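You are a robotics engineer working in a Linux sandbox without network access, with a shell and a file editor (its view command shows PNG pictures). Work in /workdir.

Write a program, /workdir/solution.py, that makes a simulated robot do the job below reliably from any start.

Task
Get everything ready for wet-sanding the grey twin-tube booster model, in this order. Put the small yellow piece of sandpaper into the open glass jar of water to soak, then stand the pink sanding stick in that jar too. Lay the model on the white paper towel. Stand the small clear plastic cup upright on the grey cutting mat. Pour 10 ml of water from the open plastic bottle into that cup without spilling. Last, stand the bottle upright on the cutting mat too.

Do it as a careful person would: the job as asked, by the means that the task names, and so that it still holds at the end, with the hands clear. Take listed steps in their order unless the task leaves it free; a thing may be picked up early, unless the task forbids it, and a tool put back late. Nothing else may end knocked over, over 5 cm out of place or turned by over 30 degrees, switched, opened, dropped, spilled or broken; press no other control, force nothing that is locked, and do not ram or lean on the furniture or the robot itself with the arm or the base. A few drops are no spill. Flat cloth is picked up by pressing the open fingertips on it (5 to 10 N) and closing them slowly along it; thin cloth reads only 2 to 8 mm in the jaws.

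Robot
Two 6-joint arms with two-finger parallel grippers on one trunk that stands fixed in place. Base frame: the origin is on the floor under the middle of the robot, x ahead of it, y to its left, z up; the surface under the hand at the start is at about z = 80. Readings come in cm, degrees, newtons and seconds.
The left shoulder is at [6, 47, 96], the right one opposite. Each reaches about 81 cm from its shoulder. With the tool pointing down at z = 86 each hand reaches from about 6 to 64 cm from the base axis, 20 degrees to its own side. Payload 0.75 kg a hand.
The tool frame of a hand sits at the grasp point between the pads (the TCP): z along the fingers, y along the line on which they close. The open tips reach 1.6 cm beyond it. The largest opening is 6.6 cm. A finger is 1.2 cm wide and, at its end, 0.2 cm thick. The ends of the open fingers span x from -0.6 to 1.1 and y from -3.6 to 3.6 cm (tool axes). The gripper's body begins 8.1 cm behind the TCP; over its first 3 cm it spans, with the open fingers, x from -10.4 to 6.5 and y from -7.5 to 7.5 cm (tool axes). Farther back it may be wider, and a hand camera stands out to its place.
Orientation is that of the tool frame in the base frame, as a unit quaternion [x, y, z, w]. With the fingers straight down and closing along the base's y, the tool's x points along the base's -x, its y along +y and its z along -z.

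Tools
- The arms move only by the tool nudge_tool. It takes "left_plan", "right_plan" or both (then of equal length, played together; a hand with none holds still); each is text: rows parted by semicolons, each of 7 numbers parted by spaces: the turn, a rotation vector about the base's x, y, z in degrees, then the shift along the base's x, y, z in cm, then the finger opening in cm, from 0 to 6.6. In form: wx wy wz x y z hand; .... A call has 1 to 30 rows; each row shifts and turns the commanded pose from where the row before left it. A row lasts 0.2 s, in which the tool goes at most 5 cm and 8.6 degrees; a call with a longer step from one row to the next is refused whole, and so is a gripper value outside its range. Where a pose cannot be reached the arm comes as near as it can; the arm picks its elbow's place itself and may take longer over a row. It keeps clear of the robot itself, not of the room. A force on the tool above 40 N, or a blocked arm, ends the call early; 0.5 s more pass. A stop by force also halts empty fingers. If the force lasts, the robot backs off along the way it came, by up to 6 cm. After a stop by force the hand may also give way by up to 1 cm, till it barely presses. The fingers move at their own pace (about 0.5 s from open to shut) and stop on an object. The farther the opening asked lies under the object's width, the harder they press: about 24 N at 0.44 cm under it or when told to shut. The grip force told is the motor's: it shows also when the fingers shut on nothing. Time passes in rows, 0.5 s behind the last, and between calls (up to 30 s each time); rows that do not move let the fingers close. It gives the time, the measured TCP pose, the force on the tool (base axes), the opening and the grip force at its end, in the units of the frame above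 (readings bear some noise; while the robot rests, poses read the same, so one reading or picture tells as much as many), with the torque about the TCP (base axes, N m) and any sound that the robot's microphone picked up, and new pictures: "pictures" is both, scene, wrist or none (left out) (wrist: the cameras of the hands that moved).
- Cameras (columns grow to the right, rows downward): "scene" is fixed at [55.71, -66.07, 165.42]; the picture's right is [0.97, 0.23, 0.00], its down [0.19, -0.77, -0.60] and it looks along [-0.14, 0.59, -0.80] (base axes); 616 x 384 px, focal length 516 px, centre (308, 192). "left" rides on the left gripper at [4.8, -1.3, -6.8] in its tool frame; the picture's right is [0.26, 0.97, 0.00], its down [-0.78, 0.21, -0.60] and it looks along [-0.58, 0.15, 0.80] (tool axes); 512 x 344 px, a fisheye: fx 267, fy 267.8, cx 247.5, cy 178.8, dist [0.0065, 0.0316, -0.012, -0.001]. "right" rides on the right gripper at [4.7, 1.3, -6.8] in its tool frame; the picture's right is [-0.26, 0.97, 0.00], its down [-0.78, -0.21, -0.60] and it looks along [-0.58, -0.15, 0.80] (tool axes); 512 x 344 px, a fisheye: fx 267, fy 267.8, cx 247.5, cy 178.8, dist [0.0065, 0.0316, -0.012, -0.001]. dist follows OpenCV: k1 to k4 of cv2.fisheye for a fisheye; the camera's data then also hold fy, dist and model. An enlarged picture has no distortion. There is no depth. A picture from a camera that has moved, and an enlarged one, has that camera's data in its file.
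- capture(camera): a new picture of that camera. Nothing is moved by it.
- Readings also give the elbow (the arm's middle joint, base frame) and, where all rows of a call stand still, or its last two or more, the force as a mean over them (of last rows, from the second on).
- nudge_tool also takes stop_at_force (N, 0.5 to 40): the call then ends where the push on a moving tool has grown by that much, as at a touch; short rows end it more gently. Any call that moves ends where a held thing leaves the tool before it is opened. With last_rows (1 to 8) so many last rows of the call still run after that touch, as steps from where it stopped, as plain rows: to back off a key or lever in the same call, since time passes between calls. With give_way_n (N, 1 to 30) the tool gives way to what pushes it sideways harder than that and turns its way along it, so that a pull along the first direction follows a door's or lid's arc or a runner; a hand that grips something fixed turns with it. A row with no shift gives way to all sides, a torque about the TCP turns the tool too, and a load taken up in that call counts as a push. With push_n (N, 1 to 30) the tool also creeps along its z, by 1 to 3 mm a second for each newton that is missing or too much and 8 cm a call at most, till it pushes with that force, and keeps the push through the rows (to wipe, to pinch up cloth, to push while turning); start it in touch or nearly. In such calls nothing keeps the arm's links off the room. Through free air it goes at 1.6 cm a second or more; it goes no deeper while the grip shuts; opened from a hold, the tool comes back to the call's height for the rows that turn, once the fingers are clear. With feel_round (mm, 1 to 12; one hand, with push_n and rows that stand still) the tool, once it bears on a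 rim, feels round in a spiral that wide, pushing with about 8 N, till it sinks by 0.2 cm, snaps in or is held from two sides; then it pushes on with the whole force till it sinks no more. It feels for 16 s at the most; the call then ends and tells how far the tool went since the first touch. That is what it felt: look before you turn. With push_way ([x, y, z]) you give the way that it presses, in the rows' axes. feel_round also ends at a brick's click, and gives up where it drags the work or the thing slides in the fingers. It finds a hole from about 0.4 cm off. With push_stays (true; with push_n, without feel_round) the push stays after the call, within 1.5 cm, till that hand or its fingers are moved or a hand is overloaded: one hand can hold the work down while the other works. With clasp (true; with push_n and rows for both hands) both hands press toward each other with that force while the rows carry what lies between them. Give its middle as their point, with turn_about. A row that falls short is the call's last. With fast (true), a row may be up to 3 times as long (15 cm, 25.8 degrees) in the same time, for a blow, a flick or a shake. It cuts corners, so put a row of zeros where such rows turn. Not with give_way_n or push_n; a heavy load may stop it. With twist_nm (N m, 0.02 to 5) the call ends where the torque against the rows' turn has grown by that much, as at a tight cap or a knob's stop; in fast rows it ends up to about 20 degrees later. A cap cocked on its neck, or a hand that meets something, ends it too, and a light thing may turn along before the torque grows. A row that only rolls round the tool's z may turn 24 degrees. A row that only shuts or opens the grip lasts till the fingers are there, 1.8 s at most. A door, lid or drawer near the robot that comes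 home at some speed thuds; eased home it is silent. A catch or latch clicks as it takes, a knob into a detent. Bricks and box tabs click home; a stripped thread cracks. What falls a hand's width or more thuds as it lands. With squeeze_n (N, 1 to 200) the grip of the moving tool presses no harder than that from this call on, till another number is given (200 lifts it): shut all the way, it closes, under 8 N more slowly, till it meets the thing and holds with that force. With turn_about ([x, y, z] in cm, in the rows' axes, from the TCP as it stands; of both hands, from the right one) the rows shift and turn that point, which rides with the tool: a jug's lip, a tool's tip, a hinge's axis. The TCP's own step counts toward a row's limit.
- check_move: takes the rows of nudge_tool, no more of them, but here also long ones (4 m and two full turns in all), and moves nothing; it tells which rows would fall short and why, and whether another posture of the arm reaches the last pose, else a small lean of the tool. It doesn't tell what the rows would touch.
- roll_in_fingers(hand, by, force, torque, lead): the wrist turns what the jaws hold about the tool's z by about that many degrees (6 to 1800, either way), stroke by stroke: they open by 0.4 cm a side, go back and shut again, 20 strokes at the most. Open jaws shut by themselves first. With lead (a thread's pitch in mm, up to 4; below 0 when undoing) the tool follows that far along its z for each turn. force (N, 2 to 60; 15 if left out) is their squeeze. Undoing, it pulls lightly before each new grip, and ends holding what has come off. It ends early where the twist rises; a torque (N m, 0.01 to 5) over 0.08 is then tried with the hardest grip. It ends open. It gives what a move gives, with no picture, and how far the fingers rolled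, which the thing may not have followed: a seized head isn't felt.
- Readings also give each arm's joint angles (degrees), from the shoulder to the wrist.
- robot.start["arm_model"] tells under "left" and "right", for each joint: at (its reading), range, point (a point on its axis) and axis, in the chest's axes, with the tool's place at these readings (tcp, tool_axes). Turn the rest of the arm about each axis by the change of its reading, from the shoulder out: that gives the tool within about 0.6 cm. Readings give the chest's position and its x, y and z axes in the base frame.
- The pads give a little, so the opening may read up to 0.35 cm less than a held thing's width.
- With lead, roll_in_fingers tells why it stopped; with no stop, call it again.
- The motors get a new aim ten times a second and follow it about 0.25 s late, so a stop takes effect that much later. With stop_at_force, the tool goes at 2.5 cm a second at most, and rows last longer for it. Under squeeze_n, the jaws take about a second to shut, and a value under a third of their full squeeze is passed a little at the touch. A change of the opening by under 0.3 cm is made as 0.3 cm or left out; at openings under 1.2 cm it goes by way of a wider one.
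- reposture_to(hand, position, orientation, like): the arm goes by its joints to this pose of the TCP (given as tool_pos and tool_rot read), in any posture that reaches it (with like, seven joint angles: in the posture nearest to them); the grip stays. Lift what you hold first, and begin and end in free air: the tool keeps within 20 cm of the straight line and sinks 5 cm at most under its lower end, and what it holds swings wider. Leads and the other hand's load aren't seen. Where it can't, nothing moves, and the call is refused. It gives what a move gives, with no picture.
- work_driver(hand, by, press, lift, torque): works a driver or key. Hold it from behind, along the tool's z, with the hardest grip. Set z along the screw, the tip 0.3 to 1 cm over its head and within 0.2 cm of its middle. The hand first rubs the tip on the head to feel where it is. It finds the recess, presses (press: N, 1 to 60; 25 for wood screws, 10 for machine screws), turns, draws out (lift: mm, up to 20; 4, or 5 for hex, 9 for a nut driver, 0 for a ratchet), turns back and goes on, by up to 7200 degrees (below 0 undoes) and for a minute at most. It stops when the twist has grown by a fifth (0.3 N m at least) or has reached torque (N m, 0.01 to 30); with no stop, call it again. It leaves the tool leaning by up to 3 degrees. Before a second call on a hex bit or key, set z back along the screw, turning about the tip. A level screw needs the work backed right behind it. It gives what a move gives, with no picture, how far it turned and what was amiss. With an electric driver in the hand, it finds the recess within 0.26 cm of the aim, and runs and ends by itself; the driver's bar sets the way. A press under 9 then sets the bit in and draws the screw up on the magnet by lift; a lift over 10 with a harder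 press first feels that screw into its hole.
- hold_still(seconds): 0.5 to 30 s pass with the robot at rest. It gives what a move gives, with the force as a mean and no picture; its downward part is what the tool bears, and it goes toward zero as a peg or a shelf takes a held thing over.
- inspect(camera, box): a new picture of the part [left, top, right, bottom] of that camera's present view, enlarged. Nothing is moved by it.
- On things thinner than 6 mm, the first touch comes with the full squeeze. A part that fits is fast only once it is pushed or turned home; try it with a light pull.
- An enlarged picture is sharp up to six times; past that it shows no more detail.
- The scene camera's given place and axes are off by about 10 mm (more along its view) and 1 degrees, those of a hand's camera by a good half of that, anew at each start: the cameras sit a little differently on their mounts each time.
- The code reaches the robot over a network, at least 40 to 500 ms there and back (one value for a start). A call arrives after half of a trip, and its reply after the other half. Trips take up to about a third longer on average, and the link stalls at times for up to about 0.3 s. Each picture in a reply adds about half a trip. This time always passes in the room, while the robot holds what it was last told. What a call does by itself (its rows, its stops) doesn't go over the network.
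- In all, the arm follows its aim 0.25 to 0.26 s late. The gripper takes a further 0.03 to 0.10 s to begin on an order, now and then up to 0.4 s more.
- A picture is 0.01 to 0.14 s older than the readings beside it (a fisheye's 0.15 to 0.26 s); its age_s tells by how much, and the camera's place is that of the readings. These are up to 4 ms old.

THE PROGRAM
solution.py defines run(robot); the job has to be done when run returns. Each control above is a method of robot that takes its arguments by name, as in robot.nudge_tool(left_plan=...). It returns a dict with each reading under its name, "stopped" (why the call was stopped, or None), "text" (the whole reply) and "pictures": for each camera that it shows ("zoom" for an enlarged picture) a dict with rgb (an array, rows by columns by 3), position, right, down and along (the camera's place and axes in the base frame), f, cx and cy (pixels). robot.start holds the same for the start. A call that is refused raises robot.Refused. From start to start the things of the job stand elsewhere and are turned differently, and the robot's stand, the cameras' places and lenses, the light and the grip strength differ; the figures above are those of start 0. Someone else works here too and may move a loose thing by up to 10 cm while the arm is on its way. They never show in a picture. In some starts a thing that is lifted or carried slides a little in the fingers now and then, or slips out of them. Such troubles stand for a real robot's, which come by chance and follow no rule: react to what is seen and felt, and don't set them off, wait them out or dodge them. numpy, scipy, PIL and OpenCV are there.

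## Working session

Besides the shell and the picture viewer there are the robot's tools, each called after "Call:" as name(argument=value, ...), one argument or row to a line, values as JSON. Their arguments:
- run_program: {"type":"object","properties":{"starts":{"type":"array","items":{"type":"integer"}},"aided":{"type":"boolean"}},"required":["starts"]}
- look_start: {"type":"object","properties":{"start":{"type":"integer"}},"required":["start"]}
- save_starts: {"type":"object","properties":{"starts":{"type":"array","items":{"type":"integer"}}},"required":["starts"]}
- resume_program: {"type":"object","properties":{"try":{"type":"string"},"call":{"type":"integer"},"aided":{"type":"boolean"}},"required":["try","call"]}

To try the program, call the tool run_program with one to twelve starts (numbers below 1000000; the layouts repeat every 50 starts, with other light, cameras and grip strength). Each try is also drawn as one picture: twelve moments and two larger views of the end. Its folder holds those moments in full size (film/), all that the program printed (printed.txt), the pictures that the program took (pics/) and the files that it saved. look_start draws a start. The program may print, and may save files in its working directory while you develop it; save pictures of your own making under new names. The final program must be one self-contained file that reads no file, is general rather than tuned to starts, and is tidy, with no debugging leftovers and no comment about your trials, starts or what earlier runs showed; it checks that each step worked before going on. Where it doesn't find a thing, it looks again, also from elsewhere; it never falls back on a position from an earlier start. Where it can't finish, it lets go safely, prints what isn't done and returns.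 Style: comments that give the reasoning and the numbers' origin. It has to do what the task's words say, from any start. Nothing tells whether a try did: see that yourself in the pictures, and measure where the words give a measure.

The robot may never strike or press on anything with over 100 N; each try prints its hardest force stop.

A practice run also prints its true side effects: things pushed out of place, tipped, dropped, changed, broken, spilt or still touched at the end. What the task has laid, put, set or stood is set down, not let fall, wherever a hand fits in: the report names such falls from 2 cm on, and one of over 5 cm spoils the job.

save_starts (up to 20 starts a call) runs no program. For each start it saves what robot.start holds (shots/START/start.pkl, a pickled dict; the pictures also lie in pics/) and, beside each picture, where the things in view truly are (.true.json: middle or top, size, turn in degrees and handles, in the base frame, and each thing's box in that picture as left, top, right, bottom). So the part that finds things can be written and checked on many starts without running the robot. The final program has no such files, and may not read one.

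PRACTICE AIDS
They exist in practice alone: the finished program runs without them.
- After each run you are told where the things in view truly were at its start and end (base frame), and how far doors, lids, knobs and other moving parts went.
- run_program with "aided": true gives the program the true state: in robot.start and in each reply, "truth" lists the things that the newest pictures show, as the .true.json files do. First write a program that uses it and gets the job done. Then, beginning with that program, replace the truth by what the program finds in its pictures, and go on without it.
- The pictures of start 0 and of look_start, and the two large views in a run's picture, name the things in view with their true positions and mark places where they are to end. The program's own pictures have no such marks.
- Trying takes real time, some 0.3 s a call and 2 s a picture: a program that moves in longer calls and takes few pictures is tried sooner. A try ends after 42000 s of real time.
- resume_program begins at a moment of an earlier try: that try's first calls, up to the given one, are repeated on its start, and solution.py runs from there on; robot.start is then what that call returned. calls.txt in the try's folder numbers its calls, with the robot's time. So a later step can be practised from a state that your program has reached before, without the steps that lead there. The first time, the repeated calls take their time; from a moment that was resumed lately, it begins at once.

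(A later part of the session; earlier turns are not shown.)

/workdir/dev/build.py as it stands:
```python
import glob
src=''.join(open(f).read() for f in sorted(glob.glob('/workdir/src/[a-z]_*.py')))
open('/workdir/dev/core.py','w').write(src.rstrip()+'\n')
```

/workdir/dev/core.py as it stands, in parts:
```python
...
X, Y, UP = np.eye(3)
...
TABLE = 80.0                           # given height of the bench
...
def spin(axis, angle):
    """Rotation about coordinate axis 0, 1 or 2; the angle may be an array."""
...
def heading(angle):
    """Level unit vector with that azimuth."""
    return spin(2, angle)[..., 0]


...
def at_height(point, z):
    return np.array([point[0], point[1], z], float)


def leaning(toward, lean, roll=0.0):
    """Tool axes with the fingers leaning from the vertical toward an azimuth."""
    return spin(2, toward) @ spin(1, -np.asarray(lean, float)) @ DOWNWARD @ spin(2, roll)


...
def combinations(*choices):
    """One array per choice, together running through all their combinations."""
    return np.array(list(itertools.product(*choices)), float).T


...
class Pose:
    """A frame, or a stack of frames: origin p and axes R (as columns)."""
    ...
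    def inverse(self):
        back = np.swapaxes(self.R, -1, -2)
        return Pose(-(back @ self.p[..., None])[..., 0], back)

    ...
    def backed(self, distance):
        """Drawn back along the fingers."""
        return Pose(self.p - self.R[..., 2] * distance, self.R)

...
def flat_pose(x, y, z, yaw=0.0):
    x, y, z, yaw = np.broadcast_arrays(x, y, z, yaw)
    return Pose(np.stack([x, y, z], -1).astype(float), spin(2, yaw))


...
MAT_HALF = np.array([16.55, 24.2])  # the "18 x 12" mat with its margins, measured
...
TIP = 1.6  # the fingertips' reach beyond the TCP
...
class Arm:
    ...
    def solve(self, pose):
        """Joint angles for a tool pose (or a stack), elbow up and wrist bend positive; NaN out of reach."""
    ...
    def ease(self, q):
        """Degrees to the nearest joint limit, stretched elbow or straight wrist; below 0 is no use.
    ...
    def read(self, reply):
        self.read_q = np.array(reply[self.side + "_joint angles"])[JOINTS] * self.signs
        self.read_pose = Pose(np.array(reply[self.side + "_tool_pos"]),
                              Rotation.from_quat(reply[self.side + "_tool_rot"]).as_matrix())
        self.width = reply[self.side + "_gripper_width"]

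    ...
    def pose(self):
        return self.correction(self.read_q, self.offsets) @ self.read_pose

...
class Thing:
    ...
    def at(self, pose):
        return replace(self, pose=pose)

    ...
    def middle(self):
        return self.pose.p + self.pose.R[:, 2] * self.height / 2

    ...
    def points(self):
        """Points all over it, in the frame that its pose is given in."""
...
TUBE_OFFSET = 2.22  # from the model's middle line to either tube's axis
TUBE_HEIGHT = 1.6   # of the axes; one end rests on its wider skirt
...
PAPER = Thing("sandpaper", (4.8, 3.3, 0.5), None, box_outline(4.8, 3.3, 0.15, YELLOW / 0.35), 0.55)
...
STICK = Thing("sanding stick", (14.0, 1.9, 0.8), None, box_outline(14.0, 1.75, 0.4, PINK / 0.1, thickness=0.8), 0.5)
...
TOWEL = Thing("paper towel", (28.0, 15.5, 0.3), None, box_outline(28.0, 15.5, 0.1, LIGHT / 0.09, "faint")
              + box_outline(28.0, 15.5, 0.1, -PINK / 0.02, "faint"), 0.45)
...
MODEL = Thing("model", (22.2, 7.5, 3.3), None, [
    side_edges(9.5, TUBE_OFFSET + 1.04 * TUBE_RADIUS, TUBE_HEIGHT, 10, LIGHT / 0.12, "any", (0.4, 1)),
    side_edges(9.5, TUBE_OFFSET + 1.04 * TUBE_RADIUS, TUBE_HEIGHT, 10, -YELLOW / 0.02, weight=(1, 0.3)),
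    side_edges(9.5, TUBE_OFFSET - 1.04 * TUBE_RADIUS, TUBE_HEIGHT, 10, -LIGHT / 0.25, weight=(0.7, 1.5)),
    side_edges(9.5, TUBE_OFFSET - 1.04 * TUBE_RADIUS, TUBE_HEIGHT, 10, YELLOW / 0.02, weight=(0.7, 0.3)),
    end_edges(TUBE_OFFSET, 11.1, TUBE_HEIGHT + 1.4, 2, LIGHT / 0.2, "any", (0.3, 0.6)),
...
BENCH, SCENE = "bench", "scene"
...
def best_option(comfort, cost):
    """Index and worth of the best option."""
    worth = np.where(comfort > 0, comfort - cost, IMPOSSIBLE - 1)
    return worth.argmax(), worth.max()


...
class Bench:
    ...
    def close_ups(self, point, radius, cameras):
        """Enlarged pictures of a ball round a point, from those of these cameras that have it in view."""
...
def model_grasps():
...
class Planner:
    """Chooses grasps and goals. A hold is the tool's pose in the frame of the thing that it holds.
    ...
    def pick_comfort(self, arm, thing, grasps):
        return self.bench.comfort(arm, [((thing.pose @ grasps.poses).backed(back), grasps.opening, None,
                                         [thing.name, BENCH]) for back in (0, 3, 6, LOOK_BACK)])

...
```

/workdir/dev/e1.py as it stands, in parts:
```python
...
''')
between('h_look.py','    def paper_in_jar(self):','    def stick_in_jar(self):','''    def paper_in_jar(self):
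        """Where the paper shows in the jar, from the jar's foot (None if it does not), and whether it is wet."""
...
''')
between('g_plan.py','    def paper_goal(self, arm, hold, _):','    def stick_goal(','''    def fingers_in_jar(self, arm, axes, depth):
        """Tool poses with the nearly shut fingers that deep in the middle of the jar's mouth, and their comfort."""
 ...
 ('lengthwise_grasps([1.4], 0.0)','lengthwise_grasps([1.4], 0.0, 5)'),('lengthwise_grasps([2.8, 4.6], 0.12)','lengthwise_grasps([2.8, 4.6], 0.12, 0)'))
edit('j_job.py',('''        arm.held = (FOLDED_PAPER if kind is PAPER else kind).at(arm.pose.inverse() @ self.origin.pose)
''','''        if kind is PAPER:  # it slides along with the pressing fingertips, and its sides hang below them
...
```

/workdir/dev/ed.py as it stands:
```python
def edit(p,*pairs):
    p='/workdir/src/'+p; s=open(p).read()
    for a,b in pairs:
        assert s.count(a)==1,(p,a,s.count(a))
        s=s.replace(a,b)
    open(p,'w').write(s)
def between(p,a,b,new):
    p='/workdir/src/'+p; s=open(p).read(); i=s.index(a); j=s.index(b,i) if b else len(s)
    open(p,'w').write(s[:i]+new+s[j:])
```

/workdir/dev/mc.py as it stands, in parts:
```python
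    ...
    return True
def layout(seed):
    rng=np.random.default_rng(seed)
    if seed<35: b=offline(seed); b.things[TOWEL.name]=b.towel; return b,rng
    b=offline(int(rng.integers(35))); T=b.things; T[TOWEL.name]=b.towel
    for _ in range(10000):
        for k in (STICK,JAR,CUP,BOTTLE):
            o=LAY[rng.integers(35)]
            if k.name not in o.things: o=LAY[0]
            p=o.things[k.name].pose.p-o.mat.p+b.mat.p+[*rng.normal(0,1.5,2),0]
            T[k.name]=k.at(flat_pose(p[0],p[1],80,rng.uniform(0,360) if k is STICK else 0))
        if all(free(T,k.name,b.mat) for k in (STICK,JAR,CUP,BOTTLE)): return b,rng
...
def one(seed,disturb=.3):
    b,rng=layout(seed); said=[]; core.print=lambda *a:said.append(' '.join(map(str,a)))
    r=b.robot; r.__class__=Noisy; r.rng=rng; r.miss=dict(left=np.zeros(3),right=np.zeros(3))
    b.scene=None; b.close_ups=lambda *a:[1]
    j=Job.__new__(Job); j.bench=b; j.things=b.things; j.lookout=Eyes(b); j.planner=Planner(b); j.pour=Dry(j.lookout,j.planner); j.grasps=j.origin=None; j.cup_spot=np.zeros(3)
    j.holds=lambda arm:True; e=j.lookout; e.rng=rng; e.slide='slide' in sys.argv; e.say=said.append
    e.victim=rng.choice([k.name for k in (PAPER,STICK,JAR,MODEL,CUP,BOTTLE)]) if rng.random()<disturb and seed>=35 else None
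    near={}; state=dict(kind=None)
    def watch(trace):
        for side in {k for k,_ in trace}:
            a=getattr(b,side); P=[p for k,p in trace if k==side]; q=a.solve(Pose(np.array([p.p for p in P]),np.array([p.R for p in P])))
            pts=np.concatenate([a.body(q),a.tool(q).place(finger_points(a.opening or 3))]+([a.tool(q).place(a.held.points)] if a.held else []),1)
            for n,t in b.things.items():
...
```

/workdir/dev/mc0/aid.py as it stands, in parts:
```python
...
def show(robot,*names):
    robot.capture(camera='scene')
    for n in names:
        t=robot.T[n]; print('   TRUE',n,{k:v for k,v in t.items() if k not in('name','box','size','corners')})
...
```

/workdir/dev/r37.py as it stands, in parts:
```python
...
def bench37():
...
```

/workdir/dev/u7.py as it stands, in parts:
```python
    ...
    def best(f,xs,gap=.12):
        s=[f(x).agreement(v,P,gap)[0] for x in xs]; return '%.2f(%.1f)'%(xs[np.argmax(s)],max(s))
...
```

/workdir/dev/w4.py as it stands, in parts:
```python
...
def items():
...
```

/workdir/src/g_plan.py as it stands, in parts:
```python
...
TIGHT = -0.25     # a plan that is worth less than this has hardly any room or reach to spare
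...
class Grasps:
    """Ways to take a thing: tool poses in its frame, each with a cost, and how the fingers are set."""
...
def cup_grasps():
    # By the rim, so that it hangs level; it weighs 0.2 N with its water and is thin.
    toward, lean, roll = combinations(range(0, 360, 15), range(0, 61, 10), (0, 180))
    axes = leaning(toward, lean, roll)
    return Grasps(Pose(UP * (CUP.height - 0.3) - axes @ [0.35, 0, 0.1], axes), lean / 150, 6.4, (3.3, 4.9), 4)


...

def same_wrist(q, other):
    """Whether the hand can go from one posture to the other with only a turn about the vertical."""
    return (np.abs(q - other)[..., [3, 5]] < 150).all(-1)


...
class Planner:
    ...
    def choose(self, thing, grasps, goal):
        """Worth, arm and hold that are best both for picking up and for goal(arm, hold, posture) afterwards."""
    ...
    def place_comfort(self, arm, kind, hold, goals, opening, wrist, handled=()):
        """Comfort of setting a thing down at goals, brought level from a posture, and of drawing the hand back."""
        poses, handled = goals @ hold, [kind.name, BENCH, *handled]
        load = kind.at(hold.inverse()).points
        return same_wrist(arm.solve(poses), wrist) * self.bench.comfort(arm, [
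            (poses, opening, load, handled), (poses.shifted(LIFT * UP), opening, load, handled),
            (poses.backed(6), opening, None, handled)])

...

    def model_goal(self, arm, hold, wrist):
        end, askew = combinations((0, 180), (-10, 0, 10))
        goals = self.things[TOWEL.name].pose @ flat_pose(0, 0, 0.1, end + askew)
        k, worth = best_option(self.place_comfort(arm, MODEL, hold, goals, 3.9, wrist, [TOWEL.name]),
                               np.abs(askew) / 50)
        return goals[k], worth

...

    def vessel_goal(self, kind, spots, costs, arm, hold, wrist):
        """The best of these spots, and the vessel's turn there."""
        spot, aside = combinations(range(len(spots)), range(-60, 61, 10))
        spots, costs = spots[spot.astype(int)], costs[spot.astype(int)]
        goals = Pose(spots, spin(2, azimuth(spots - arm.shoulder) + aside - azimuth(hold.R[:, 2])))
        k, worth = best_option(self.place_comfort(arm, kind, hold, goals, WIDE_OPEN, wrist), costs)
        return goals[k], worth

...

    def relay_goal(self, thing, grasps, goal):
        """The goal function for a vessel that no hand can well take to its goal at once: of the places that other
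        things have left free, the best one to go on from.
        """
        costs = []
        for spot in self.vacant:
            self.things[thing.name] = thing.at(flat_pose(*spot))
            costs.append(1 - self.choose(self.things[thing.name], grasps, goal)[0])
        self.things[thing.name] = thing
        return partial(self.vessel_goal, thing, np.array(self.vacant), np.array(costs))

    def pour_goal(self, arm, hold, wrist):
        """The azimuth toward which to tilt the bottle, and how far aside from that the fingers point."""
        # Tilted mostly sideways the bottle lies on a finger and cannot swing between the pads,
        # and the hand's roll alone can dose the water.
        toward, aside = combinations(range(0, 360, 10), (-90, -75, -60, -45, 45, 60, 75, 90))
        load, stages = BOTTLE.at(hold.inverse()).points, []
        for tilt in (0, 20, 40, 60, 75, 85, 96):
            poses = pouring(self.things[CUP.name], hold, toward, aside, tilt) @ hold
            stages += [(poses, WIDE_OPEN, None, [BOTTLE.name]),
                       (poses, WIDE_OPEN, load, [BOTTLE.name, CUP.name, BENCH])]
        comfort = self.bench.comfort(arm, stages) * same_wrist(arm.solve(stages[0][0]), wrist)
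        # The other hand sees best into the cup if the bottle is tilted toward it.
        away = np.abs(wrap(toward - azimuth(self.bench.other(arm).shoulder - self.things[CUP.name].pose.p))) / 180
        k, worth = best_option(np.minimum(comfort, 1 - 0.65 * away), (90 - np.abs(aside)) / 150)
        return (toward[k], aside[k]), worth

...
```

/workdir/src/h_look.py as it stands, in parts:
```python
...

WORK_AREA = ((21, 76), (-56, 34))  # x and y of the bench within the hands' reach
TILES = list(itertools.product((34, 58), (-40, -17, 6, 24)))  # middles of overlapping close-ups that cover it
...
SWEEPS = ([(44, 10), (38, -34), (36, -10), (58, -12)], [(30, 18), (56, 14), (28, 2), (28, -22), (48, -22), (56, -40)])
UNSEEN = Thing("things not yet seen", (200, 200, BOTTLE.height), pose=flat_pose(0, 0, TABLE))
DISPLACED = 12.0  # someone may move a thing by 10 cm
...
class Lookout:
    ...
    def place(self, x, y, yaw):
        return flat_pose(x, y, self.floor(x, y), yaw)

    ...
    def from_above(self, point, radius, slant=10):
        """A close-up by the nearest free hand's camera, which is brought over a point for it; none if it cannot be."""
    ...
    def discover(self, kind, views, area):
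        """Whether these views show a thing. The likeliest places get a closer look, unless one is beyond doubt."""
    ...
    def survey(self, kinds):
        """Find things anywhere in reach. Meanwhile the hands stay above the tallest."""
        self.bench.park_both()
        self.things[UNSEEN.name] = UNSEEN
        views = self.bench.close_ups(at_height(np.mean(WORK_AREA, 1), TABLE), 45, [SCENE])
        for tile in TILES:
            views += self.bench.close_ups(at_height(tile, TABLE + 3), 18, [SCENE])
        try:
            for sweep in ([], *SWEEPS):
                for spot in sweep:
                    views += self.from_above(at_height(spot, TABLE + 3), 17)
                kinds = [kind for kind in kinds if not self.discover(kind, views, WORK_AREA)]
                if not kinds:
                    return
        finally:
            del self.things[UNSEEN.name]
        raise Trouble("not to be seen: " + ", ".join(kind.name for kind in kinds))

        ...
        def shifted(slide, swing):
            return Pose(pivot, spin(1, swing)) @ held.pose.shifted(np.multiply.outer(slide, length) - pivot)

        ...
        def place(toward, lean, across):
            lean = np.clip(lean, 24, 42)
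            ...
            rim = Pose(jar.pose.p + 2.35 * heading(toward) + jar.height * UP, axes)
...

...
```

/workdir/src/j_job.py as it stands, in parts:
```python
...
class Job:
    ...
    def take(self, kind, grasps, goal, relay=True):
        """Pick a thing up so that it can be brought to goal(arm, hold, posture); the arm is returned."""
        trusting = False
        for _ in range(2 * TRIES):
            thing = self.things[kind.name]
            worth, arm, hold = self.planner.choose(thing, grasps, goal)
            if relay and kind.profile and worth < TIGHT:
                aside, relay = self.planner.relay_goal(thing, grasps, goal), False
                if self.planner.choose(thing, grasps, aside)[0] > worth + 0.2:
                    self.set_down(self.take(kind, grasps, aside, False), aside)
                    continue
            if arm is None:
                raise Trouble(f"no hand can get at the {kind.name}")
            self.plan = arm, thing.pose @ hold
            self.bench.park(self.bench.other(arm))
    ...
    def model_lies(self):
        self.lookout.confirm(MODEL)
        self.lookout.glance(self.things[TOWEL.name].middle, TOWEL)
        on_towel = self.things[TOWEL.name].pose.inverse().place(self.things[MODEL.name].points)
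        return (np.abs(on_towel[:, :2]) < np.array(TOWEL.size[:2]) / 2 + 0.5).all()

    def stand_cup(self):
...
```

```bash
cd /workdir/dev; export OMP_NUM_THREADS=1; cp ../solution.py old/solution_049.py; cat ed.py; cat ../src/a_head.py; cat ../src/i_pour.py
```

```text
def edit(p,*pairs):
    p='/workdir/src/'+p; s=open(p).read()
    for a,b in pairs:
        assert s.count(a)==1,(p,a,s.count(a))
        s=s.replace(a,b)
    open(p,'w').write(s)
def between(p,a,b,new):
    p='/workdir/src/'+p; s=open(p).read(); i=s.index(a); j=s.index(b,i) if b else len(s)
    open(p,'w').write(s[:i]+new+s[j:])
"""Get the bench ready for wet-sanding the booster model.

Units are cm, degrees and seconds, in the robot's base frame.
"""
import itertools
from dataclasses import dataclass, replace
from functools import partial

import cv2
import numpy as np
from scipy.ndimage import map_coordinates
from scipy.optimize import least_squares
from scipy.spatial import cKDTree
from scipy.spatial.transform import Rotation


def note(tag, **data):
    pass


TRIES = 4  # how often anything is tried before it is given up


class Trouble(Exception):
    """A step did not work out; the message says what was seen or felt."""


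class Blocked(Trouble):
    """There is no room or reach to go on as planned."""


# ---------------------------------------------------------------- geometry

X, Y, UP = np.eye(3)
DOWNWARD = np.diag([-1.0, 1.0, -1.0])  # tool axes with the fingers straight down
TABLE = 80.0                           # given height of the bench
MAT_TOP = TABLE + 0.2


def turn(vector):
    """Rotation matrix (or stack of them) from a rotation vector in degrees."""
    return Rotation.from_rotvec(np.asarray(vector, float), degrees=True).as_matrix()


def turn_vector(matrix):
    return Rotation.from_matrix(matrix).as_rotvec(degrees=True)


def spin(axis, angle):
    """Rotation about coordinate axis 0, 1 or 2; the angle may be an array."""
    a = np.radians(angle)
    i, j = (axis + 1) % 3, (axis + 2) % 3
    matrix = np.zeros(np.shape(a) + (3, 3))
    matrix[..., axis, axis] = 1
    matrix[..., i, i] = matrix[..., j, j] = np.cos(a)
    matrix[..., j, i] = np.sin(a)
    matrix[..., i, j] = -np.sin(a)
    return matrix


def heading(angle):
    """Level unit vector with that azimuth."""
    return spin(2, angle)[..., 0]


def azimuth(vector):
    return np.degrees(np.arctan2(vector[..., 1], vector[..., 0]))


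def wrap(angle, period=360):
    return (angle + period / 2) % period - period / 2


def norm(vector):
    return np.linalg.norm(vector, axis=-1)


def unit(vector):
    return vector / (norm(vector)[..., None] + 1e-12)


def at_height(point, z):
    return np.array([point[0], point[1], z], float)


def leaning(toward, lean, roll=0.0):
    """Tool axes with the fingers leaning from the vertical toward an azimuth."""
    return spin(2, toward) @ spin(1, -np.asarray(lean, float)) @ DOWNWARD @ spin(2, roll)


def circle(radius, z, count=48):
    return heading(np.arange(count) * 360 / count) * radius + UP * z


def combinations(*choices):
    """One array per choice, together running through all their combinations."""
    return np.array(list(itertools.product(*choices)), float).T


@dataclass
class Pose:
    """A frame, or a stack of frames: origin p and axes R (as columns)."""
    p: np.ndarray
    R: np.ndarray

    def __matmul__(self, other):
        return Pose(self.p + (self.R @ other.p[..., None])[..., 0], self.R @ other.R)

    def __getitem__(self, index):
        return Pose(self.p[index], self.R[index])

    def inverse(self):
        back = np.swapaxes(self.R, -1, -2)
        return Pose(-(back @ self.p[..., None])[..., 0], back)

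    def place(self, points):
        """Points given in this frame, in the base frame."""
        return points @ np.swapaxes(self.R, -1, -2) + self.p[..., None, :]

    def shifted(self, shift):
        return Pose(self.p + shift, self.R)

    def backed(self, distance):
        """Drawn back along the fingers."""
        return Pose(self.p - self.R[..., 2] * distance, self.R)

    def toward(self, goal, step=1.0, angle_step=3.0):
        """Poses along the straight line to the goal, both ends included."""
        angle = turn_vector(goal.R @ self.R.T)
        count = int(max(norm(goal.p - self.p) / step, norm(angle) / angle_step)) + 2
        share = np.linspace(0, 1, count)[:, None]
        return Pose(self.p + share * (goal.p - self.p), turn(share * angle) @ self.R)


def small_pose(six):
    """Pose from a rotation vector and a shift."""
    return Pose(np.array(six[3:6], float), turn(six[:3]))


def flat_pose(x, y, z, yaw=0.0):
    x, y, z, yaw = np.broadcast_arrays(x, y, z, yaw)
    return Pose(np.stack([x, y, z], -1).astype(float), spin(2, yaw))


# ---------------------------------------------------------------- pictures

@dataclass
class View:
    """A picture with its lens and the camera's pose (x right, y down, z along)."""
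    rgb: np.ndarray
    pose: Pose
    focal: np.ndarray
    centre: np.ndarray
    fisheye: np.ndarray = None

    @classmethod
    def of(cls, picture):
        axes = np.stack([picture[k] for k in ("right", "down", "along")], 1)
        pose = Pose(np.array(picture["position"], float), Rotation.from_matrix(axes).as_matrix())
        focal = np.array([picture["f"], picture.get("fy", picture["f"])])
        return cls(picture["rgb"].astype(np.float32), pose, focal,
                   np.array([picture["cx"], picture["cy"]]),
                   picture["dist"] if picture.get("model") == "fisheye" else None)

    @property
    def grey(self):
        return cv2.cvtColor(self.rgb, cv2.COLOR_RGB2GRAY)

    def pixel(self, points):
        return self.project((points - self.pose.p) @ self.pose.R)

    def project(self, local):
        across, depth = local[..., :2], local[..., 2:]
        if self.fisheye is None:
            return across / np.maximum(depth, 1e-3) * self.focal + self.centre
        radius = norm(across)[..., None] + 1e-9
        angle = np.minimum(np.arctan2(radius, depth), 1.6)
        bent = angle * np.polyval([*self.fisheye[::-1], 1], angle ** 2)
        return across / radius * bent * self.focal + self.centre

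    def inside(self, pixels, border=3):
        size = np.array(self.rgb.shape[1::-1])
        return ((pixels >= border) & (pixels < size - 1 - border)).all(-1)

    def sample(self, image, points):
        """The image at a 2-d array of 3-d points; 0 outside the picture."""
        pixels = np.clip(self.pixel(points), -9, 9999).astype(np.float32)
        return cv2.remap(image, pixels[..., 0], pixels[..., 1], cv2.INTER_LINEAR)

    def silhouette(self, points):
        """The pixels that a convex body with these points covers."""
        mask = np.zeros(self.rgb.shape[:2], np.uint8)
        if ((points - self.pose.p) @ self.pose.R[:, 2] > 1).all():
            cv2.fillConvexPoly(mask, cv2.convexHull(self.pixel(points).round().astype(np.int32)), 1)
        return mask > 0

    def without(self, things):
        """The picture with these things blanked out."""
        rgb = self.rgb.copy()
        for thing in things:
            rgb[self.silhouette(thing.points)] = np.nan
        return replace(self, rgb=rgb)


def plane_grid(half_x, half_y, cell):
    """Points of a level grid round the origin, indexed [x, y]."""
    xs, ys = (np.arange(-round(h / cell), round(h / cell) + 1) * cell for h in (half_x, half_y))
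    return np.stack(np.meshgrid(xs, ys, [0.0], indexing="ij"), -1)[:, :, 0]


def blur(image, sigma):
    return cv2.GaussianBlur(image, (0, 0), sigma)


def peak(values):
    """Fractional index and height of each row's largest inner value."""
    j = values[:, 1:-1].argmax(1) + 1
    before, top, after = (values[np.arange(len(j)), j + k] for k in (-1, 0, 1))
    return j + np.clip((before - after) / np.minimum(2 * (before - 2 * top + after), -1e-6), -0.5, 0.5), top


def crossings(view, points, normals, tangents):
    """For points on outlines: pixel, direction across the outline there, pixels per cm that way."""
    pixels = view.pixel(points)
    along = unit(view.pixel(points + 0.02 * tangents) - pixels)
    across = along[:, ::-1] * [1, -1]
    scale = ((view.pixel(points + 0.02 * normals) - pixels) * across).sum(1) / 0.02
    return pixels, across * np.where(scale < 0, -1, 1)[:, None], np.abs(scale)


def profiles(image, pixels, across, offsets, width=1.5):
    """The image across each outline point at these pixel offsets, averaged a little along it."""
    spots = pixels[:, None] + offsets[..., None] * across[:, None]
    along = (across[:, ::-1] * [1, -1])[:, None]
    return sum(map_coordinates(image, np.moveaxis(spots + k * along, -1, 0)[::-1], order=1, mode="nearest")
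               for k in (-width, 0, width)) / 3


# ---------------------------------------------------------------- pouring

DOSE = 10.0       # ml
SAFE_TILT = 50.0  # even a bottle that is full to its shoulder holds its water up to here
REST_BELOW = 3.5  # between dips the bottle rests this many degrees short of pouring


class Pour:
    """Doses water from the held bottle in short dips, while the other hand's camera reads the level in the cup.

    A reading comes over a second late, which at up to 10 ml a second is too late to stop a running stream by.
    """

    def __init__(self, lookout, planner):
        self.lookout, self.planner, self.bench, self.things = lookout, planner, lookout.bench, lookout.things
        self.arm = self.watcher = self.toward = self.aside = None
        self.tilt, self.peak = 0.0, SAFE_TILT  # of the bottle at rest, and in the next dip
        self.before, self.poured = None, 0.0   # ml in the cup at first, and added since
        self.blind = []                        # bearings from which the water did not show

    @property
    def lacking(self):
        """The millilitres still to be poured. Less than a small dip brings counts as none."""
        return DOSE - self.poured if DOSE - self.poured > 0.7 else 0.0

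    @property
    def cup(self):
        return self.things[CUP.name]

    def planned(self, tilts):
        return pouring(self.cup, self.arm.hold, self.toward, self.aside, tilts)

    def postures(self, tilts):
        return self.arm.solve(self.planned(tilts) @ self.arm.hold)

    def tilt_to(self, tilt, pace):
        path = self.postures(np.linspace(self.tilt, tilt, int(abs(tilt - self.tilt) / 2) + 2))
        if np.isnan(path).any():
            raise Blocked("the bottle cannot be tilted as planned")
        self.tilt = tilt
        self.arm.follow(path, pace)

    def take_places(self, arm):
        """The bottle goes beside the cup, and the camera where it sees into the cup past the bottle's neck."""
        def cost(bearing):
            return (np.maximum(np.abs(wrap(bearing - self.toward)) - 95, 0) / 20
                    + sum(1.5 * (np.abs(wrap(bearing - blind)) < 25) for blind in self.blind))

        self.arm, self.watcher = arm, self.bench.other(arm)
        (self.toward, self.aside), worth = self.planner.pour_goal(arm, arm.hold, arm.q)
        if worth < IMPOSSIBLE:
            raise Blocked("there is no way to tilt the bottle over the cup")
        self.bench.travel(arm, self.postures(0.0), lowest=0, upright=True, pace=0.7)
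        shoulder = self.planned(np.array([70, 85])).place(circle(2.2, 12, 6))
        wanted = np.vstack([self.cup.pose.place(np.vstack([circle(0, 2, 6), circle(2.6, 3.8, 12)])), *shoulder])
        # From over 45 degrees off the vertical the cup's front wall begins to hide the water's far edge.
        posture = self.bench.viewpoint(self.watcher, wanted, 25, cost, self.postures(np.arange(0, 97, 12)))
        if posture is None:
            raise Blocked("the free hand's camera cannot see into the cup")
        self.watcher.opening = WIDE_OPEN
        self.bench.travel(self.watcher, posture)

    def cup_view(self):
        views = self.bench.close_ups(self.cup.middle, 4.5, [self.watcher])
        if not views:
            raise Trouble("the cup is out of the camera's view")
        return views[0]

    def measure(self, view):
        """Read how much is poured by now, and return how much of it is new.

        While neither cup nor camera moves, their errors drop out of the differences. For that, what the bottle
        hides in pouring is left out of all readings alike.
        """
        tilted = [BOTTLE.at(self.planned(tilt)) for tilt in (80, 88)]
        level, content, clear = cup_content(view.without(tilted), self.cup)
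        note("level", views=[view], thing=self.cup, level=level, content=content, clear=clear, tilt=self.tilt)
        before = content if self.before is None else self.before
        gain = content - before - self.poured
        if clear < 0.5 or gain < -2.5:
            self.blind.append(azimuth(view.pose.p - self.cup.pose.p))
            raise Trouble("the water's edge in the cup does not show clearly")
        self.things[CUP.name] = replace(self.cup, outline=cup_outline(level))
        self.before, self.poured = before, content - before
        return gain

    def true_tilt(self):
        return np.degrees(np.arccos(self.arm.load.pose.R[2, 2]))

    def aim_lip(self, tilt):
        """Tilt the bottle, and trim it till its blue ring shows that the lip is where it should be."""
        for attempt in range(TRIES):
            if attempt or not 0 <= tilt - self.tilt < 2:  # a small step is left to the dip
                self.tilt_to(tilt, 0.5)
            bottle = self.arm.load
            views = self.bench.close_ups(bottle.pose.p + 13 * bottle.pose.R[:, 2], 7, [self.watcher])

            def place(x, y):
                return flat_pose(x, y, 0) @ bottle.pose

            shift, sure = fit_outline(views, BOTTLE.outline, place, combinations(*[np.arange(-4, 4.1, 0.4)] * 2).T,
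                                      (1, 1), (0.3, 0.15))
            if sure > 0.35:
                self.arm.held = bottle.at(self.arm.pose.inverse() @ bottle.pose.shifted([*shift, 0]))
            miss = norm((self.arm.load.pose.place(RING[None]) - self.planned(self.tilt).place(RING[None]))[0, :2])
            note("ring", views=views, thing=bottle, moved=(self.arm.load, sure), best=shift, miss=miss, tilt=self.true_tilt())
            if miss < 0.6:
                return
        raise Trouble("the bottle's lip does not stay over the cup")

    def dip(self, tilt):
        """Dip the bottle to a tilt for 0.4 s, by the hand's roll alone, which has the least friction of all joints.

        Then a second passes: while the water in the cup is rippled, it reads a millilitre low.
        """
        arm = self.arm
        roll = (tilt - self.true_tilt()) / (arm.pose.R[:, 2] @ np.cross(UP, heading(self.toward)))
        aim = arm.aim.copy()
        aim[5] = arm.read_q[5] + roll + arm.leads(arm.q)[int(roll > 0), 5] - arm.extra_lead[int(roll > 0), 5]
        arm.send(arm.aim + np.outer([0.5, 1, 1, 0.5] + [0] * 6, aim - arm.aim))

    def run(self):
        held, view = self.arm.held, self.cup_view()
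        self.things[CUP.name] = self.lookout.refine(self.cup, [view], (0.25, 0.12, 0.07))[0]
        self.measure(view)
        had, readings, flowing = self.poured, [], False
        self.peak = max(self.peak - 6, SAFE_TILT)  # taken up anew, the bottle may sit a few degrees differently
        try:
            while self.lacking:
                if self.peak > 100:
                    raise Trouble("no more water comes from the bottle")
                # A dip brings more from a deeper rest, so once water flows, that follows the dips only from afar.
                # Follow it must: the lip is no longer over the cup in a dip of much over 6 degrees.
                self.aim_lip(max(self.tilt, self.peak - REST_BELOW - flowing))
                self.dip(self.peak)
                gain = self.measure(self.cup_view())
                if DOSE - self.poured < 2:  # the readings that decide the dose are taken again on calmer water
                    self.watcher.read(self.bench.robot.hold_still(seconds=3))
                    gain += self.measure(self.cup_view())
                readings.append(self.before + self.poured)
                flowing = self.poured - had >= 1
                note("dip", peak=self.peak, gain=gain, poured=self.poured)
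                if flowing:
                    # Each 12 ml that have left put off the flow by a degree; a degree more adds 3 ml to a dip.
                    wanted = np.clip(self.lacking / 2, 0.5, 1.8)
                    self.peak += gain / 12 + np.clip((wanted - gain) / 3, -0.6, 0.35)
                else:
                    # As the bottle comes down over the cup, the dry readings drift by up to a millilitre.
                    self.before = np.median(readings[-5:]) - had
                    self.poured = readings[-1] - self.before
                    # The fill is unknown, so feel for it, in strides that lower the lip by 0.13 cm against the
                    # middle of the water's surface. The first dip that pours then brings 5 ml at the most.
                    self.peak += np.interp(self.peak, (60, 75, 87), (2.2, 1.3, 1.0)) * np.clip(self.lacking / 8, 0.3, 1)
        finally:
            self.tilt_to(0, 0.8)
            self.arm.held = held
        print(f"poured {self.poured:.1f} ml")
```

```bash
cd /workdir/dev; export OMP_NUM_THREADS=1; python3 - <<'E'
from ed import edit, between
between('g_plan.py','    def model_goal(','    def vessel_goal(','''    def model_place(self, goals, costs, arm, hold, wrist):
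        k, worth = best_option(self.place_comfort(arm, MODEL, hold, goals, 3.9, wrist, [TOWEL.name]), costs)
        return goals[k], worth

    def model_goal(self, arm, hold, wrist):
        """Squarely in the towel's middle if the reach allows; at any rate half a centimetre inside its edges."""
        end, askew, along, across = combinations((0, 180), range(-20, 21, 10), (-2, 0, 2), (-3, -1.5, 0, 1.5, 3))
        places = flat_pose(along, across, 0.1, end + askew)
        fits = beyond_towel(MODEL.at(flat_pose(0, 0, 0)), places) < -0.5
        costs = np.abs(askew) / 50 + np.abs(along) / 8 + np.abs(across) / 10
        return self.model_place(self.things[TOWEL.name].pose @ places[fits], costs[fits], arm, hold, wrist)

    def on_mat(self, inside, along, yaw=0.0):
        """Poses on the mat, that far inside the long edge that faces the robot and that far along from its middle."""
        facing = -np.sign(self.bench.mat.p @ self.bench.mat.R[:, 0])
        return self.bench.mat @ flat_pose(facing * (MAT_HALF[0] - inside), along, 0, yaw)

    def mat_spots(self):
        """Places for a vessel on the mat's near half, and what each costs: well inside its edges is best."""
        inside, along = combinations(np.arange(3.3, 16, 1.6), np.linspace(-19.4, 19.4, 25))
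        return self.on_mat(inside, along).p, 0.25 * (inside < 4) + 0.25 * (np.abs(along) > MAT_HALF[1] - 6)

''')
between('g_plan.py','    def relay_goal(','    def pour_goal(','''    def relay_goal(self, thing, grasps, goal):
        """The goal function for a thing that no hand can well take to its goal at once: of the places known to be
        free, the best one to go on from. A vessel fits where other things have been, the model only on the mat.
        """
        stops = (flat_pose(*np.transpose(self.vacant)) if thing.profile
                 else self.on_mat(*combinations((5, 8), range(-12, 13, 4), (50, 90, 130))))
        costs = np.zeros(len(stops.p))
        for k in range(len(costs)):
            self.things[thing.name] = thing.at(stops[k])
            costs[k] = 1 - self.choose(self.things[thing.name], grasps, goal)[0]
        self.things[thing.name] = thing
        if thing.profile:
            return partial(self.vessel_goal, thing, stops.p, costs)
        stop, end = combinations(range(len(costs)), (0, 180)).astype(int)
        return partial(self.model_place, stops[stop] @ flat_pose(0, 0, 0, end), costs[stop])

''')
edit('g_plan.py',('def same_wrist(q, other):','''def beyond_towel(thing, into_towel):
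    """How far a thing sticks out over the towel's edge, for a move (or a stack of them) into the towel's frame."""
    return (np.abs(into_towel.place(thing.points)[..., :2]) - np.array(TOWEL.size[:2]) / 2).max((-1, -2))


def same_wrist(q, other):'''))
edit('j_job.py',('if relay and kind.profile and worth < TIGHT:','if relay and worth < TIGHT and kind.name not in (PAPER.name, STICK.name):'),
('''        on_towel = self.things[TOWEL.name].pose.inverse().place(self.things[MODEL.name].points)
        return (np.abs(on_towel[:, :2]) < np.array(TOWEL.size[:2]) / 2 + 0.5).all()
''','''        return beyond_towel(self.things[MODEL.name], self.things[TOWEL.name].pose.inverse()) < 0.5
'''))
between('h_look.py','WORK_AREA =','UNSEEN =','''# The robot may stand anywhere along the bench, so in these three y counts from the mat's middle.
WORK_AREA = ((21, 76), (-41, 49))  # x from the robot's stand to the end of its reach; y as far as the work extends
TILES = list(itertools.product((34, 58), (-25, -2, 21, 39)))  # middles of overlapping close-ups that cover it
# Where the hands look down for what the scene camera does not show. The second sweep fills the first one's gaps.
SWEEPS = ([(44, 25), (38, -19), (36, 5), (58, 3)], [(30, 33), (56, 29), (28, 17), (28, -7), (48, -7), (56, -25)])
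''')
edit('h_look.py',('''        views = self.bench.close_ups(at_height(np.mean(WORK_AREA, 1), TABLE), 45, [SCENE])
        for tile in TILES:
            views += self.bench.close_ups(at_height(tile, TABLE + 3), 18, [SCENE])
''','''        along = np.array([0, self.bench.mat.p[1]])
        area = WORK_AREA + along[:, None]
        views = self.bench.close_ups(at_height(area.mean(1), TABLE), 45, [SCENE])
        for tile in TILES:
            views += self.bench.close_ups(at_height(tile + along, TABLE + 3), 18, [SCENE])
'''),('self.from_above(at_height(spot, TABLE + 3), 17)','self.from_above(at_height(spot + along, TABLE + 3), 17)'),
('self.discover(kind, views, WORK_AREA)','self.discover(kind, views, area)'))
E
sed -i 's/self\.on_mat(inside, along)\.p/self.mat_poses(inside, along).p/; s/def on_mat(self, inside, along/def mat_poses(self, inside, along/; s/else self\.on_mat(\*comb/else self.mat_poses(*comb/' ../src/g_plan.py
python3 build.py; python3 r37.py
python3 - <<'E'
s=open('mc.py').read()
s=s.replace("def layout(seed):","""STANDS=[(67.2,y) for y in (-30,-25,-20,-15,-10,-5,0,5,10,15)]+[(72.2,y) for y in (-30,-25,-20,-15,10,15)]
def layout(seed):
    if seed<10000: return layout0(seed)
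    b,rng=layout0(seed-10000 if seed<10035 else seed); x,y=STANDS[seed%len(STANDS)]
    if 'y5' in sys.argv: x,y=67.2,5
    shift=np.array([x,y,80.2])-b.mat.p
    if min(t.points[:,0].min() for t in b.things.values())+shift[0]<19.8: return layout(seed+len(STANDS)*1000)
    b.mat=b.mat.shifted(shift)
    for n,t in b.things.items(): b.things[n]=t.at(t.pose.shifted(shift))
    return b,rng
def layout0(seed):""")
s=s.replace("j.cup_spot=np.zeros(3)","j.cup_spot=np.zeros(3); j.plan=None")
open('mc.py','w').write(s)
E
(timeout 550 python3 mc.py "range(10048,10064,2)" > /tmp/a.txt 2>&1 &  timeout 550 python3 mc.py "range(10049,10064,2)" > /tmp/b.txt 2>&1; wait); cat /tmp/a.txt /tmp/b.txt | sort
```

```text
-126.0 [ 60.3 -10.3  80.2]
[44.    4.21 86.52] [43.67  0.62 92.61]
[] left 14 picks; with a goal 0 best -9.75
[] right 0 picks; with a goal 0 best None
['sanding stick'] left 15 picks; with a goal 0 best -9.75
['sanding stick'] right 0 picks; with a goal 0 best None
['sanding stick', 'jar'] left 15 picks; with a goal 0 best -9.75
['sanding stick', 'jar'] right 0 picks; with a goal 0 best None
10048 ok 15s [ 67. -30.] mr cr br  (moved model to [ 68. -22.]) 
10049 ok 27s [ 67. -25.] mr cr bl br  (moved bottle to [45. 21.]) 
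10050 ok 11s [ 67. -20.] mr cr br  (moved sandpaper to [ 25. -19.]) 
10051 ok 13s [ 67. -15.] mr cr br   
10052 ok 12s [ 67. -10.] mr cl bl   
10053 ok 14s [67. -5.] mr cl bl  (moved jar to [39. -3.]) 
10054 ok 21s [67.  0.] mr cl bl  (moved cup to [43. 14.]) 
10055 ok 27s [67.  5.] ml ml cl bl   
10056 ok 16s [67. 10.] ml cl bl   
10057 ok 14s [67. 15.] ml cl bl  (moved model to [56. 26.]) 
10058 ok 10s [ 72. -30.] mr cr br   
10059 ok 7s [ 72. -25.] mr cr br   
10060 FAIL ['c', 'b'] 4 tries with the cup failed 16s [ 72. -20.] mr  ! no hand can get at the cup | ! no hand can get at the cup | ! no hand can get at the cup | ! no hand can get at the cup {'sandi': [35.7, -3.2], 'jar': [49.6, -9.4], 'cup': [50.6, 2.6], 'bottl': [46.4, 9.7]}
10061 ok 10s [ 72. -15.] mr cr cl bl  (moved cup to [50.  7.]) 
10062 FAIL ['m', 'c', 'b'] 4 tries with the model failed 24s [72. 10.]   (moved sanding stick to [36. 27.]) | ! no hand can get at the model | ! no hand can get at the model | ! no hand can get at the model | ! no hand can get at the model {'sandi': [33.1, 32.3], 'jar': [38.3, 15.2], 'cup': [51.2, 28.9], 'bottl': [36.1, 45.2]}
10063 ok 19s [72. 15.] ml ml cl bl   
```

```bash
cd /workdir/dev; export OMP_NUM_THREADS=1; cat > r37b.py <<'E'
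from r37 import *
np.set_printoptions(precision=1,suppress=True,linewidth=200)
b=bench37(); T=b.things; p=Planner(b); g=model_grasps(); a=b.left
print(a.limits.T,a.lengths,a.crook)
C=combinations((-1, 1), (0, 180), range(0, 51, 10), (0, 180), (0, 3), (0, 15)).T
c=p.pick_comfort(a,T[MODEL.name],g)
P=T[MODEL.name].pose@g.poses
for i in range(len(C)):
    qs=[a.solve(P[i].backed(k)) for k in (0,10)]
    if C[i,0]==-1 and C[i,5]==15 and C[i,4]==0 or c[i]>0:
        goals=T[TOWEL.name].pose@flat_pose(0,0,.1,np.array([0,180]))@g.poses[i]
        print(C[i],'%.2f'%c[i],qs[0],'ease',a.ease(np.array(qs)),'| goal',a.solve(goals)[np.argmax(a.ease(a.solve(goals)))],a.ease(a.solve(goals)))
E
python3 r37b.py
```

```text
-126.0 [ 60.3 -10.3  80.2]
[[-175. -104.    2. -175. -105. -175.]
 [ 175.   70.  178.  175.  126.  175.]] [30.6 30.  20. ] 11.214957713114217
[-1.  0.  0.  0.  0. 15.] 0.32 [-34.8  58.5  40.5  -0.4  66.   91.3] ease [3.2 8.5] | goal [-56.  nan  nan  nan  nan  nan] [-99. -99.]
[-1.  0.  0.  0.  3. 15.] 0.22 [-31.8  59.1  39.4  -1.2  66.5  94.5] ease [2.2 7.6] | goal [-57.1   nan   nan   nan   nan   nan] [-99. -99.]
[ -1.   0.   0. 180.   0.  15.] 0.31 [-34.   58.6  40.3  -0.6  66.1 -87.8] ease [3.1 8.4] | goal [-56.3   nan   nan   nan   nan   nan] [-99. -99.]
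[ -1.   0.   0. 180.   3.  15.] 0.17 [-31.   59.3  38.9  -1.4  66.8 -84.7] ease [1.7 7.2] | goal [-57.4   nan   nan   nan   nan   nan] [-99. -99.]
[-1.  0. 10.  0.  0. 15.] 0.15 [-31.2  59.7  38.7 -12.1  67.9  99.3] ease [1.5 6.1] | goal [-57.4   nan   nan   nan   nan   nan] [-99. -99.]
[ -1.   0.  10. 180.   0.  15.] 0.08 [-30.5  60.2  38.  -12.3  68.3 -80. ] ease [0.8 5.5] | goal [-57.7   nan   nan   nan   nan   nan] [-99. -99.]
[-1.  0. 20.  0.  0. 15.] -0.32 [-27.9  62.9  34.  -23.   72.6 105.7] ease [-3.2 -0.1] | goal [-58.7   nan   nan   nan   nan   nan] [-99. -99.]
[ -1.   0.  20. 180.   0.  15.] -0.48 [-27.1  63.9  32.4 -23.1  73.3 -73.8] ease [-4.8 -1.5] | goal [-59.  nan  nan  nan  nan  nan] [-99. -99.]
[-1.  0. 30.  0.  0. 15.] -1.48 [-24.8  69.4  23.8 -32.8  80.3 109. ] ease [-13.5 -14.8] | goal [-60.  nan  nan  nan  nan  nan] [-99. -99.]
[ -1.   0.  30. 180.   0.  15.] -2.05 [-24.2  72.   19.1 -32.7  82.3 -71.5] ease [-18.1 -20.5] | goal [ -62.9   71.8   19.8    0.3   55.2 -152.4] [-99.  -17.4]
[-1.  0. 40.  0.  0. 15.] -9.90 [-22.1   nan   nan   nan   nan   nan] ease [-99. -99.] | goal [-61.6  62.3  41.9  -9.3  34.1  36.2] [-99.    1.4]
[ -1.   0.  40. 180.   0.  15.] -9.90 [-21.6   nan   nan   nan   nan   nan] ease [-99. -99.] | goal [ -61.2   61.1   45.4  -10.4   32.  -142.5] [-99.   2.]
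[-1.  0. 50.  0.  0. 15.] -9.90 [-19.9   nan   nan   nan   nan   nan] ease [-99. -99.] | goal [-59.9  58.6  54.3 -35.2  19.8  61.9] [-99.    3.2]
[ -1.   0.  50. 180.   0.  15.] -9.90 [-19.5   nan   nan   nan   nan   nan] ease [-99. -99.] | goal [ -59.5   58.3   56.2  -38.5   18.7 -114.4] [-99.    3.4]
[ -1. 180.   0.   0.   0.  15.] 0.31 [-34.   58.6  40.3  -0.6  66.1 -87.8] ease [3.1 8.4] | goal [-56.3   nan   nan   nan   nan   nan] [-99. -99.]
[ -1. 180.   0.   0.   3.  15.] 0.32 [-36.9  58.5  40.5   0.3  65.9 -91. ] ease [3.2 8.6] | goal [-55.2   nan   nan   nan   nan   nan] [-99. -99.]
[ -1. 180.   0. 180.   0.  15.] 0.32 [-34.8  58.5  40.5  -0.4  66.   91.3] ease [3.2 8.5] | goal [-56.  nan  nan  nan  nan  nan] [-99. -99.]
[ -1. 180.   0. 180.   3.  15.] 0.19 [-37.7  58.6  40.4   0.5  66.   88.2] ease [3.2 8.4] | goal [-54.8   nan   nan   nan   nan   nan] [-99. -99.]
[ -1. 180.  10.   0.   0.  15.] 0.29 [-37.5  59.   40.1  11.3  66.6 -96.1] ease [2.9 8. ] | goal [-55.  nan  nan  nan  nan  nan] [-99. -99.]
[ -1. 180.  10.   0.   3.  15.] 0.17 [-40.5  59.6  38.9  12.   67.7 -99. ] ease [1.7 6.4] | goal [-53.7   nan   nan   nan   nan   nan] [-99. -99.]
[ -1. 180.  10. 180.   0.  15.] 0.26 [-38.3  59.3  39.8  11.5  66.8  83.1] ease [2.6 7.7] | goal [-54.7   nan   nan   nan   nan   nan] [-99. -99.]
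[ -1. 180.  20.   0.   0.  15.] 0.02 [ -40.9   61.2   37.4   22.7   69.8 -103.3] ease [0.2 4.4] | goal [-53.6   nan   nan   nan   nan   nan] [-99. -99.]
[ -1. 180.  20. 180.   0.  15.] -0.08 [-41.7  61.9  36.4  22.8  70.3  76.1] ease [-0.8  3.5] | goal [-53.3   nan   nan   nan   nan   nan] [-99. -99.]
[ -1. 180.  30.   0.   0.  15.] -0.60 [ -44.1   65.7   31.2   32.9   75.5 -108.4] ease [-6.  -3.9] | goal [-52.4   nan   nan   nan   nan   nan] [-99. -99.]
[ -1. 180.  30. 180.   0.  15.] -0.81 [-44.7  67.1  29.1  32.9  76.4  71.4] ease [-8.1 -5.8] | goal [-52.1   nan   nan   nan   nan   nan] [-99. -99.]
[ -1. 180.  40.   0.   0.  15.] -9.90 [-46.8   nan   nan   nan   nan   nan] ease [-99. -99.] | goal [-51.3   nan   nan   nan   nan   nan] [-99. -99.]
[ -1. 180.  40. 180.   0.  15.] -9.90 [-47.4   nan   nan   nan   nan   nan] ease [-99. -99.] | goal [-51.  nan  nan  nan  nan  nan] [-99. -99.]
[ -1. 180.  50.   0.   0.  15.] -9.90 [-49.1   nan   nan   nan   nan   nan] ease [-99. -99.] | goal [-50.4   nan   nan   nan   nan   nan] [-99. -99.]
[ -1. 180.  50. 180.   0.  15.] -9.90 [-49.5   nan   nan   nan   nan   nan] ease [-99. -99.] | goal [-50.2   nan   nan   nan   nan   nan] [-99. -99.]
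```

```bash
cd /workdir/dev; export OMP_NUM_THREADS=1; python3 - <<'E'
from ed import edit, between
between('g_plan.py','def model_grasps():','def cup_grasps():','''def model_grasps():
    # Both tubes are wider than the hand, so one finger goes into the 1.4 cm gap between them;
    # with the tips 0.8 cm below the tubes' axes it is 0.6 cm thick there.
    # If it lies far off, the hand takes it nearer one end or comes from the side. From over 15 degrees aside
    # it must go less deep, or the outer finger would meet the mat.
    side, end, lean, roll, offset, aside = combinations((-1, 1), (0, 180), range(0, 51, 10), (0, 180), (0, 3),
                                                        (0, 15, 24))
    axes = spin(0, -side * aside) @ leaning(end, lean, roll)
    grip = np.outer(side, Y) * TUBE_OFFSET + UP * TUBE_HEIGHT - offset[:, None] * heading(end)
    poses = Pose(grip - axes @ [0.4, 0, TIP - 0.8], axes).backed(0.2 * (aside > 15)[:, None])
    return Grasps(poses, lean / 150 + offset / 5 + aside / 20, 3.85, (2.5, 3.4), 15)


''')
E
python3 build.py; python3 r37.py
(timeout 570 python3 mc.py "range(10064,10112,2)" > /tmp/a.txt 2>&1 &  timeout 570 python3 mc.py "range(10065,10112,2)" > /tmp/b.txt 2>&1; wait); cat /tmp/a.txt /tmp/b.txt | sort | cut -c1-330
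```

```text
-126.0 [ 60.3 -10.3  80.2]
[44.    4.21 86.52] [43.67  0.62 92.61]
[] left 40 picks; with a goal 6 best -1.3100973902045467
[] right 0 picks; with a goal 0 best None
['sanding stick'] left 44 picks; with a goal 6 best -1.3100973902045467
['sanding stick'] right 0 picks; with a goal 0 best None
['sanding stick', 'jar'] left 49 picks; with a goal 6 best -1.3100973902045467
['sanding stick', 'jar'] right 0 picks; with a goal 0 best None
10064 ok 35s [ 67. -30.] mr cr cr cl cr br  ! the right arm has no free way 
10065 ok 11s [ 67. -25.] mr cr br   
10066 ok 16s [ 67. -20.] mr cr br  (moved jar to [ 30. -18.]) 
10067 ok 14s [ 67. -15.] mr cl bl   
10068 ok 12s [ 67. -10.] mr cl bl   
10069 ok 15s [67. -5.] mr cl bl   
10070 ok 20s [67.  0.] mr cl bl   
10071 ok 28s [67.  5.] ml ml cl bl   
10072 ok 20s [67. 10.] ml cl bl  (moved jar to [32. 19.]) 
10073 ok 23s [67. 15.] ml cl bl  (moved bottle to [36. 36.]) 
10074 ok 13s [ 72. -30.] mr cr br   
10075 ok 8s [ 72. -25.] mr cr br   
10076 ok 8s [ 72. -20.] mr cr bl   
10077 ok 9s [ 72. -15.] mr cl bl  (moved cup to [51.  6.]) 
10078 ok 18s [72. 10.] ml cl bl  (moved cup to [36. 27.]) 
10079 ok 19s [72. 15.] ml ml cl bl   
10080 ok 11s [ 67. -30.] mr cr br   
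10081 ok 7s [ 67. -25.] mr cr br   
10082 ok 12s [ 67. -20.] mr cr bl   
10083 ok 11s [ 67. -15.] mr cl bl   
10084 ok 13s [ 67. -10.] mr cl bl   
10085 ok 19s [67. -5.] mr cl bl  (moved model to [69. -2.]) 
10086 ok 22s [67.  0.] mr cl bl   
10087 ok 26s [67.  5.] ml ml cl bl   
10088 ok 30s [67. 10.] ml cl bl  (moved bottle to [36. 42.]) 
10089 ok 17s [67. 15.] ml cl bl  (moved sanding stick to [27. 39.]) 
10090 ok 11s [ 72. -30.] mr cr br   
10091 ok 10s [ 72. -25.] mr cr br   
10092 ok 7s [ 72. -20.] mr cr br   
10093 ok 11s [ 72. -15.] mr cl bl   
10094 ok 32s [72. 10.] ml cl bl  (moved bottle to [50. 43.]) 
10095 ok 27s [72. 15.] ml ml cl bl  (moved sandpaper to [42. 20.]) 
10096 ok 13s [ 67. -30.] mr cr br   
10097 ok 8s [ 67. -25.] mr cr bl   
10098 ok 10s [ 67. -20.] mr cr br   
10099 ok 17s [ 67. -15.] mr cr br  (moved cup to [36. -6.]) 
10100 ok 18s [ 67. -10.] mr cl bl   
10101 ok 18s [67. -5.] mr cl bl   
10102 ok 20s [67.  0.] mr cl bl   
10103 FAIL ['m', 'c', 'b'] 4 tries with the model failed 34s [67.  5.]   (moved model to [67.  9.]) | ! no hand can get at the model | ! no hand can get at the model | ! no hand can get at the model | ! no hand can get at the model {'sandi': [33.4, 29.4], 'jar': [40.8, 5.0], 'cup': [44.0, 21.9], 'bottl': [46.5, 35.3]}
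10104 ok 29s [67. 10.] ml cl bl  (moved model to [67. 19.]) 
10105 ok 14s [67. 15.] ml cl bl {'stick/cup close_on:1859': 0.1, 'stick/cup close_on:1865': 0.1, 'stick/cup take:1907': 0.1}  
10106 ok 14s [ 72. -30.] mr cr br   
10107 ok 63s [ 72. -25.] mr cl br br   
10108 ok 7s [ 72. -20.] mr cr br   
10109 ok 9s [ 72. -15.] mr cl bl   
10110 ok 21s [72. 10.] ml cl bl   
10111 ok 54s [72. 15.] ml ml cl bl {'stick/cup set_down:1958': 0.1, 'stick/cup let_go:1951': 0.1} (moved cup to [49. 31.]) 
```

```bash
cd /workdir/dev; cat wrapper.py; python3 final.py; cp final_solution.py old/solution_050.py; cp wrapper.py ../solution.py
```

```text
import sys; sys.path.insert(0,'/workdir/dev')
import core, harness
def run(robot):
    core.run(harness.spy(robot))
2114 lines; long: []
```

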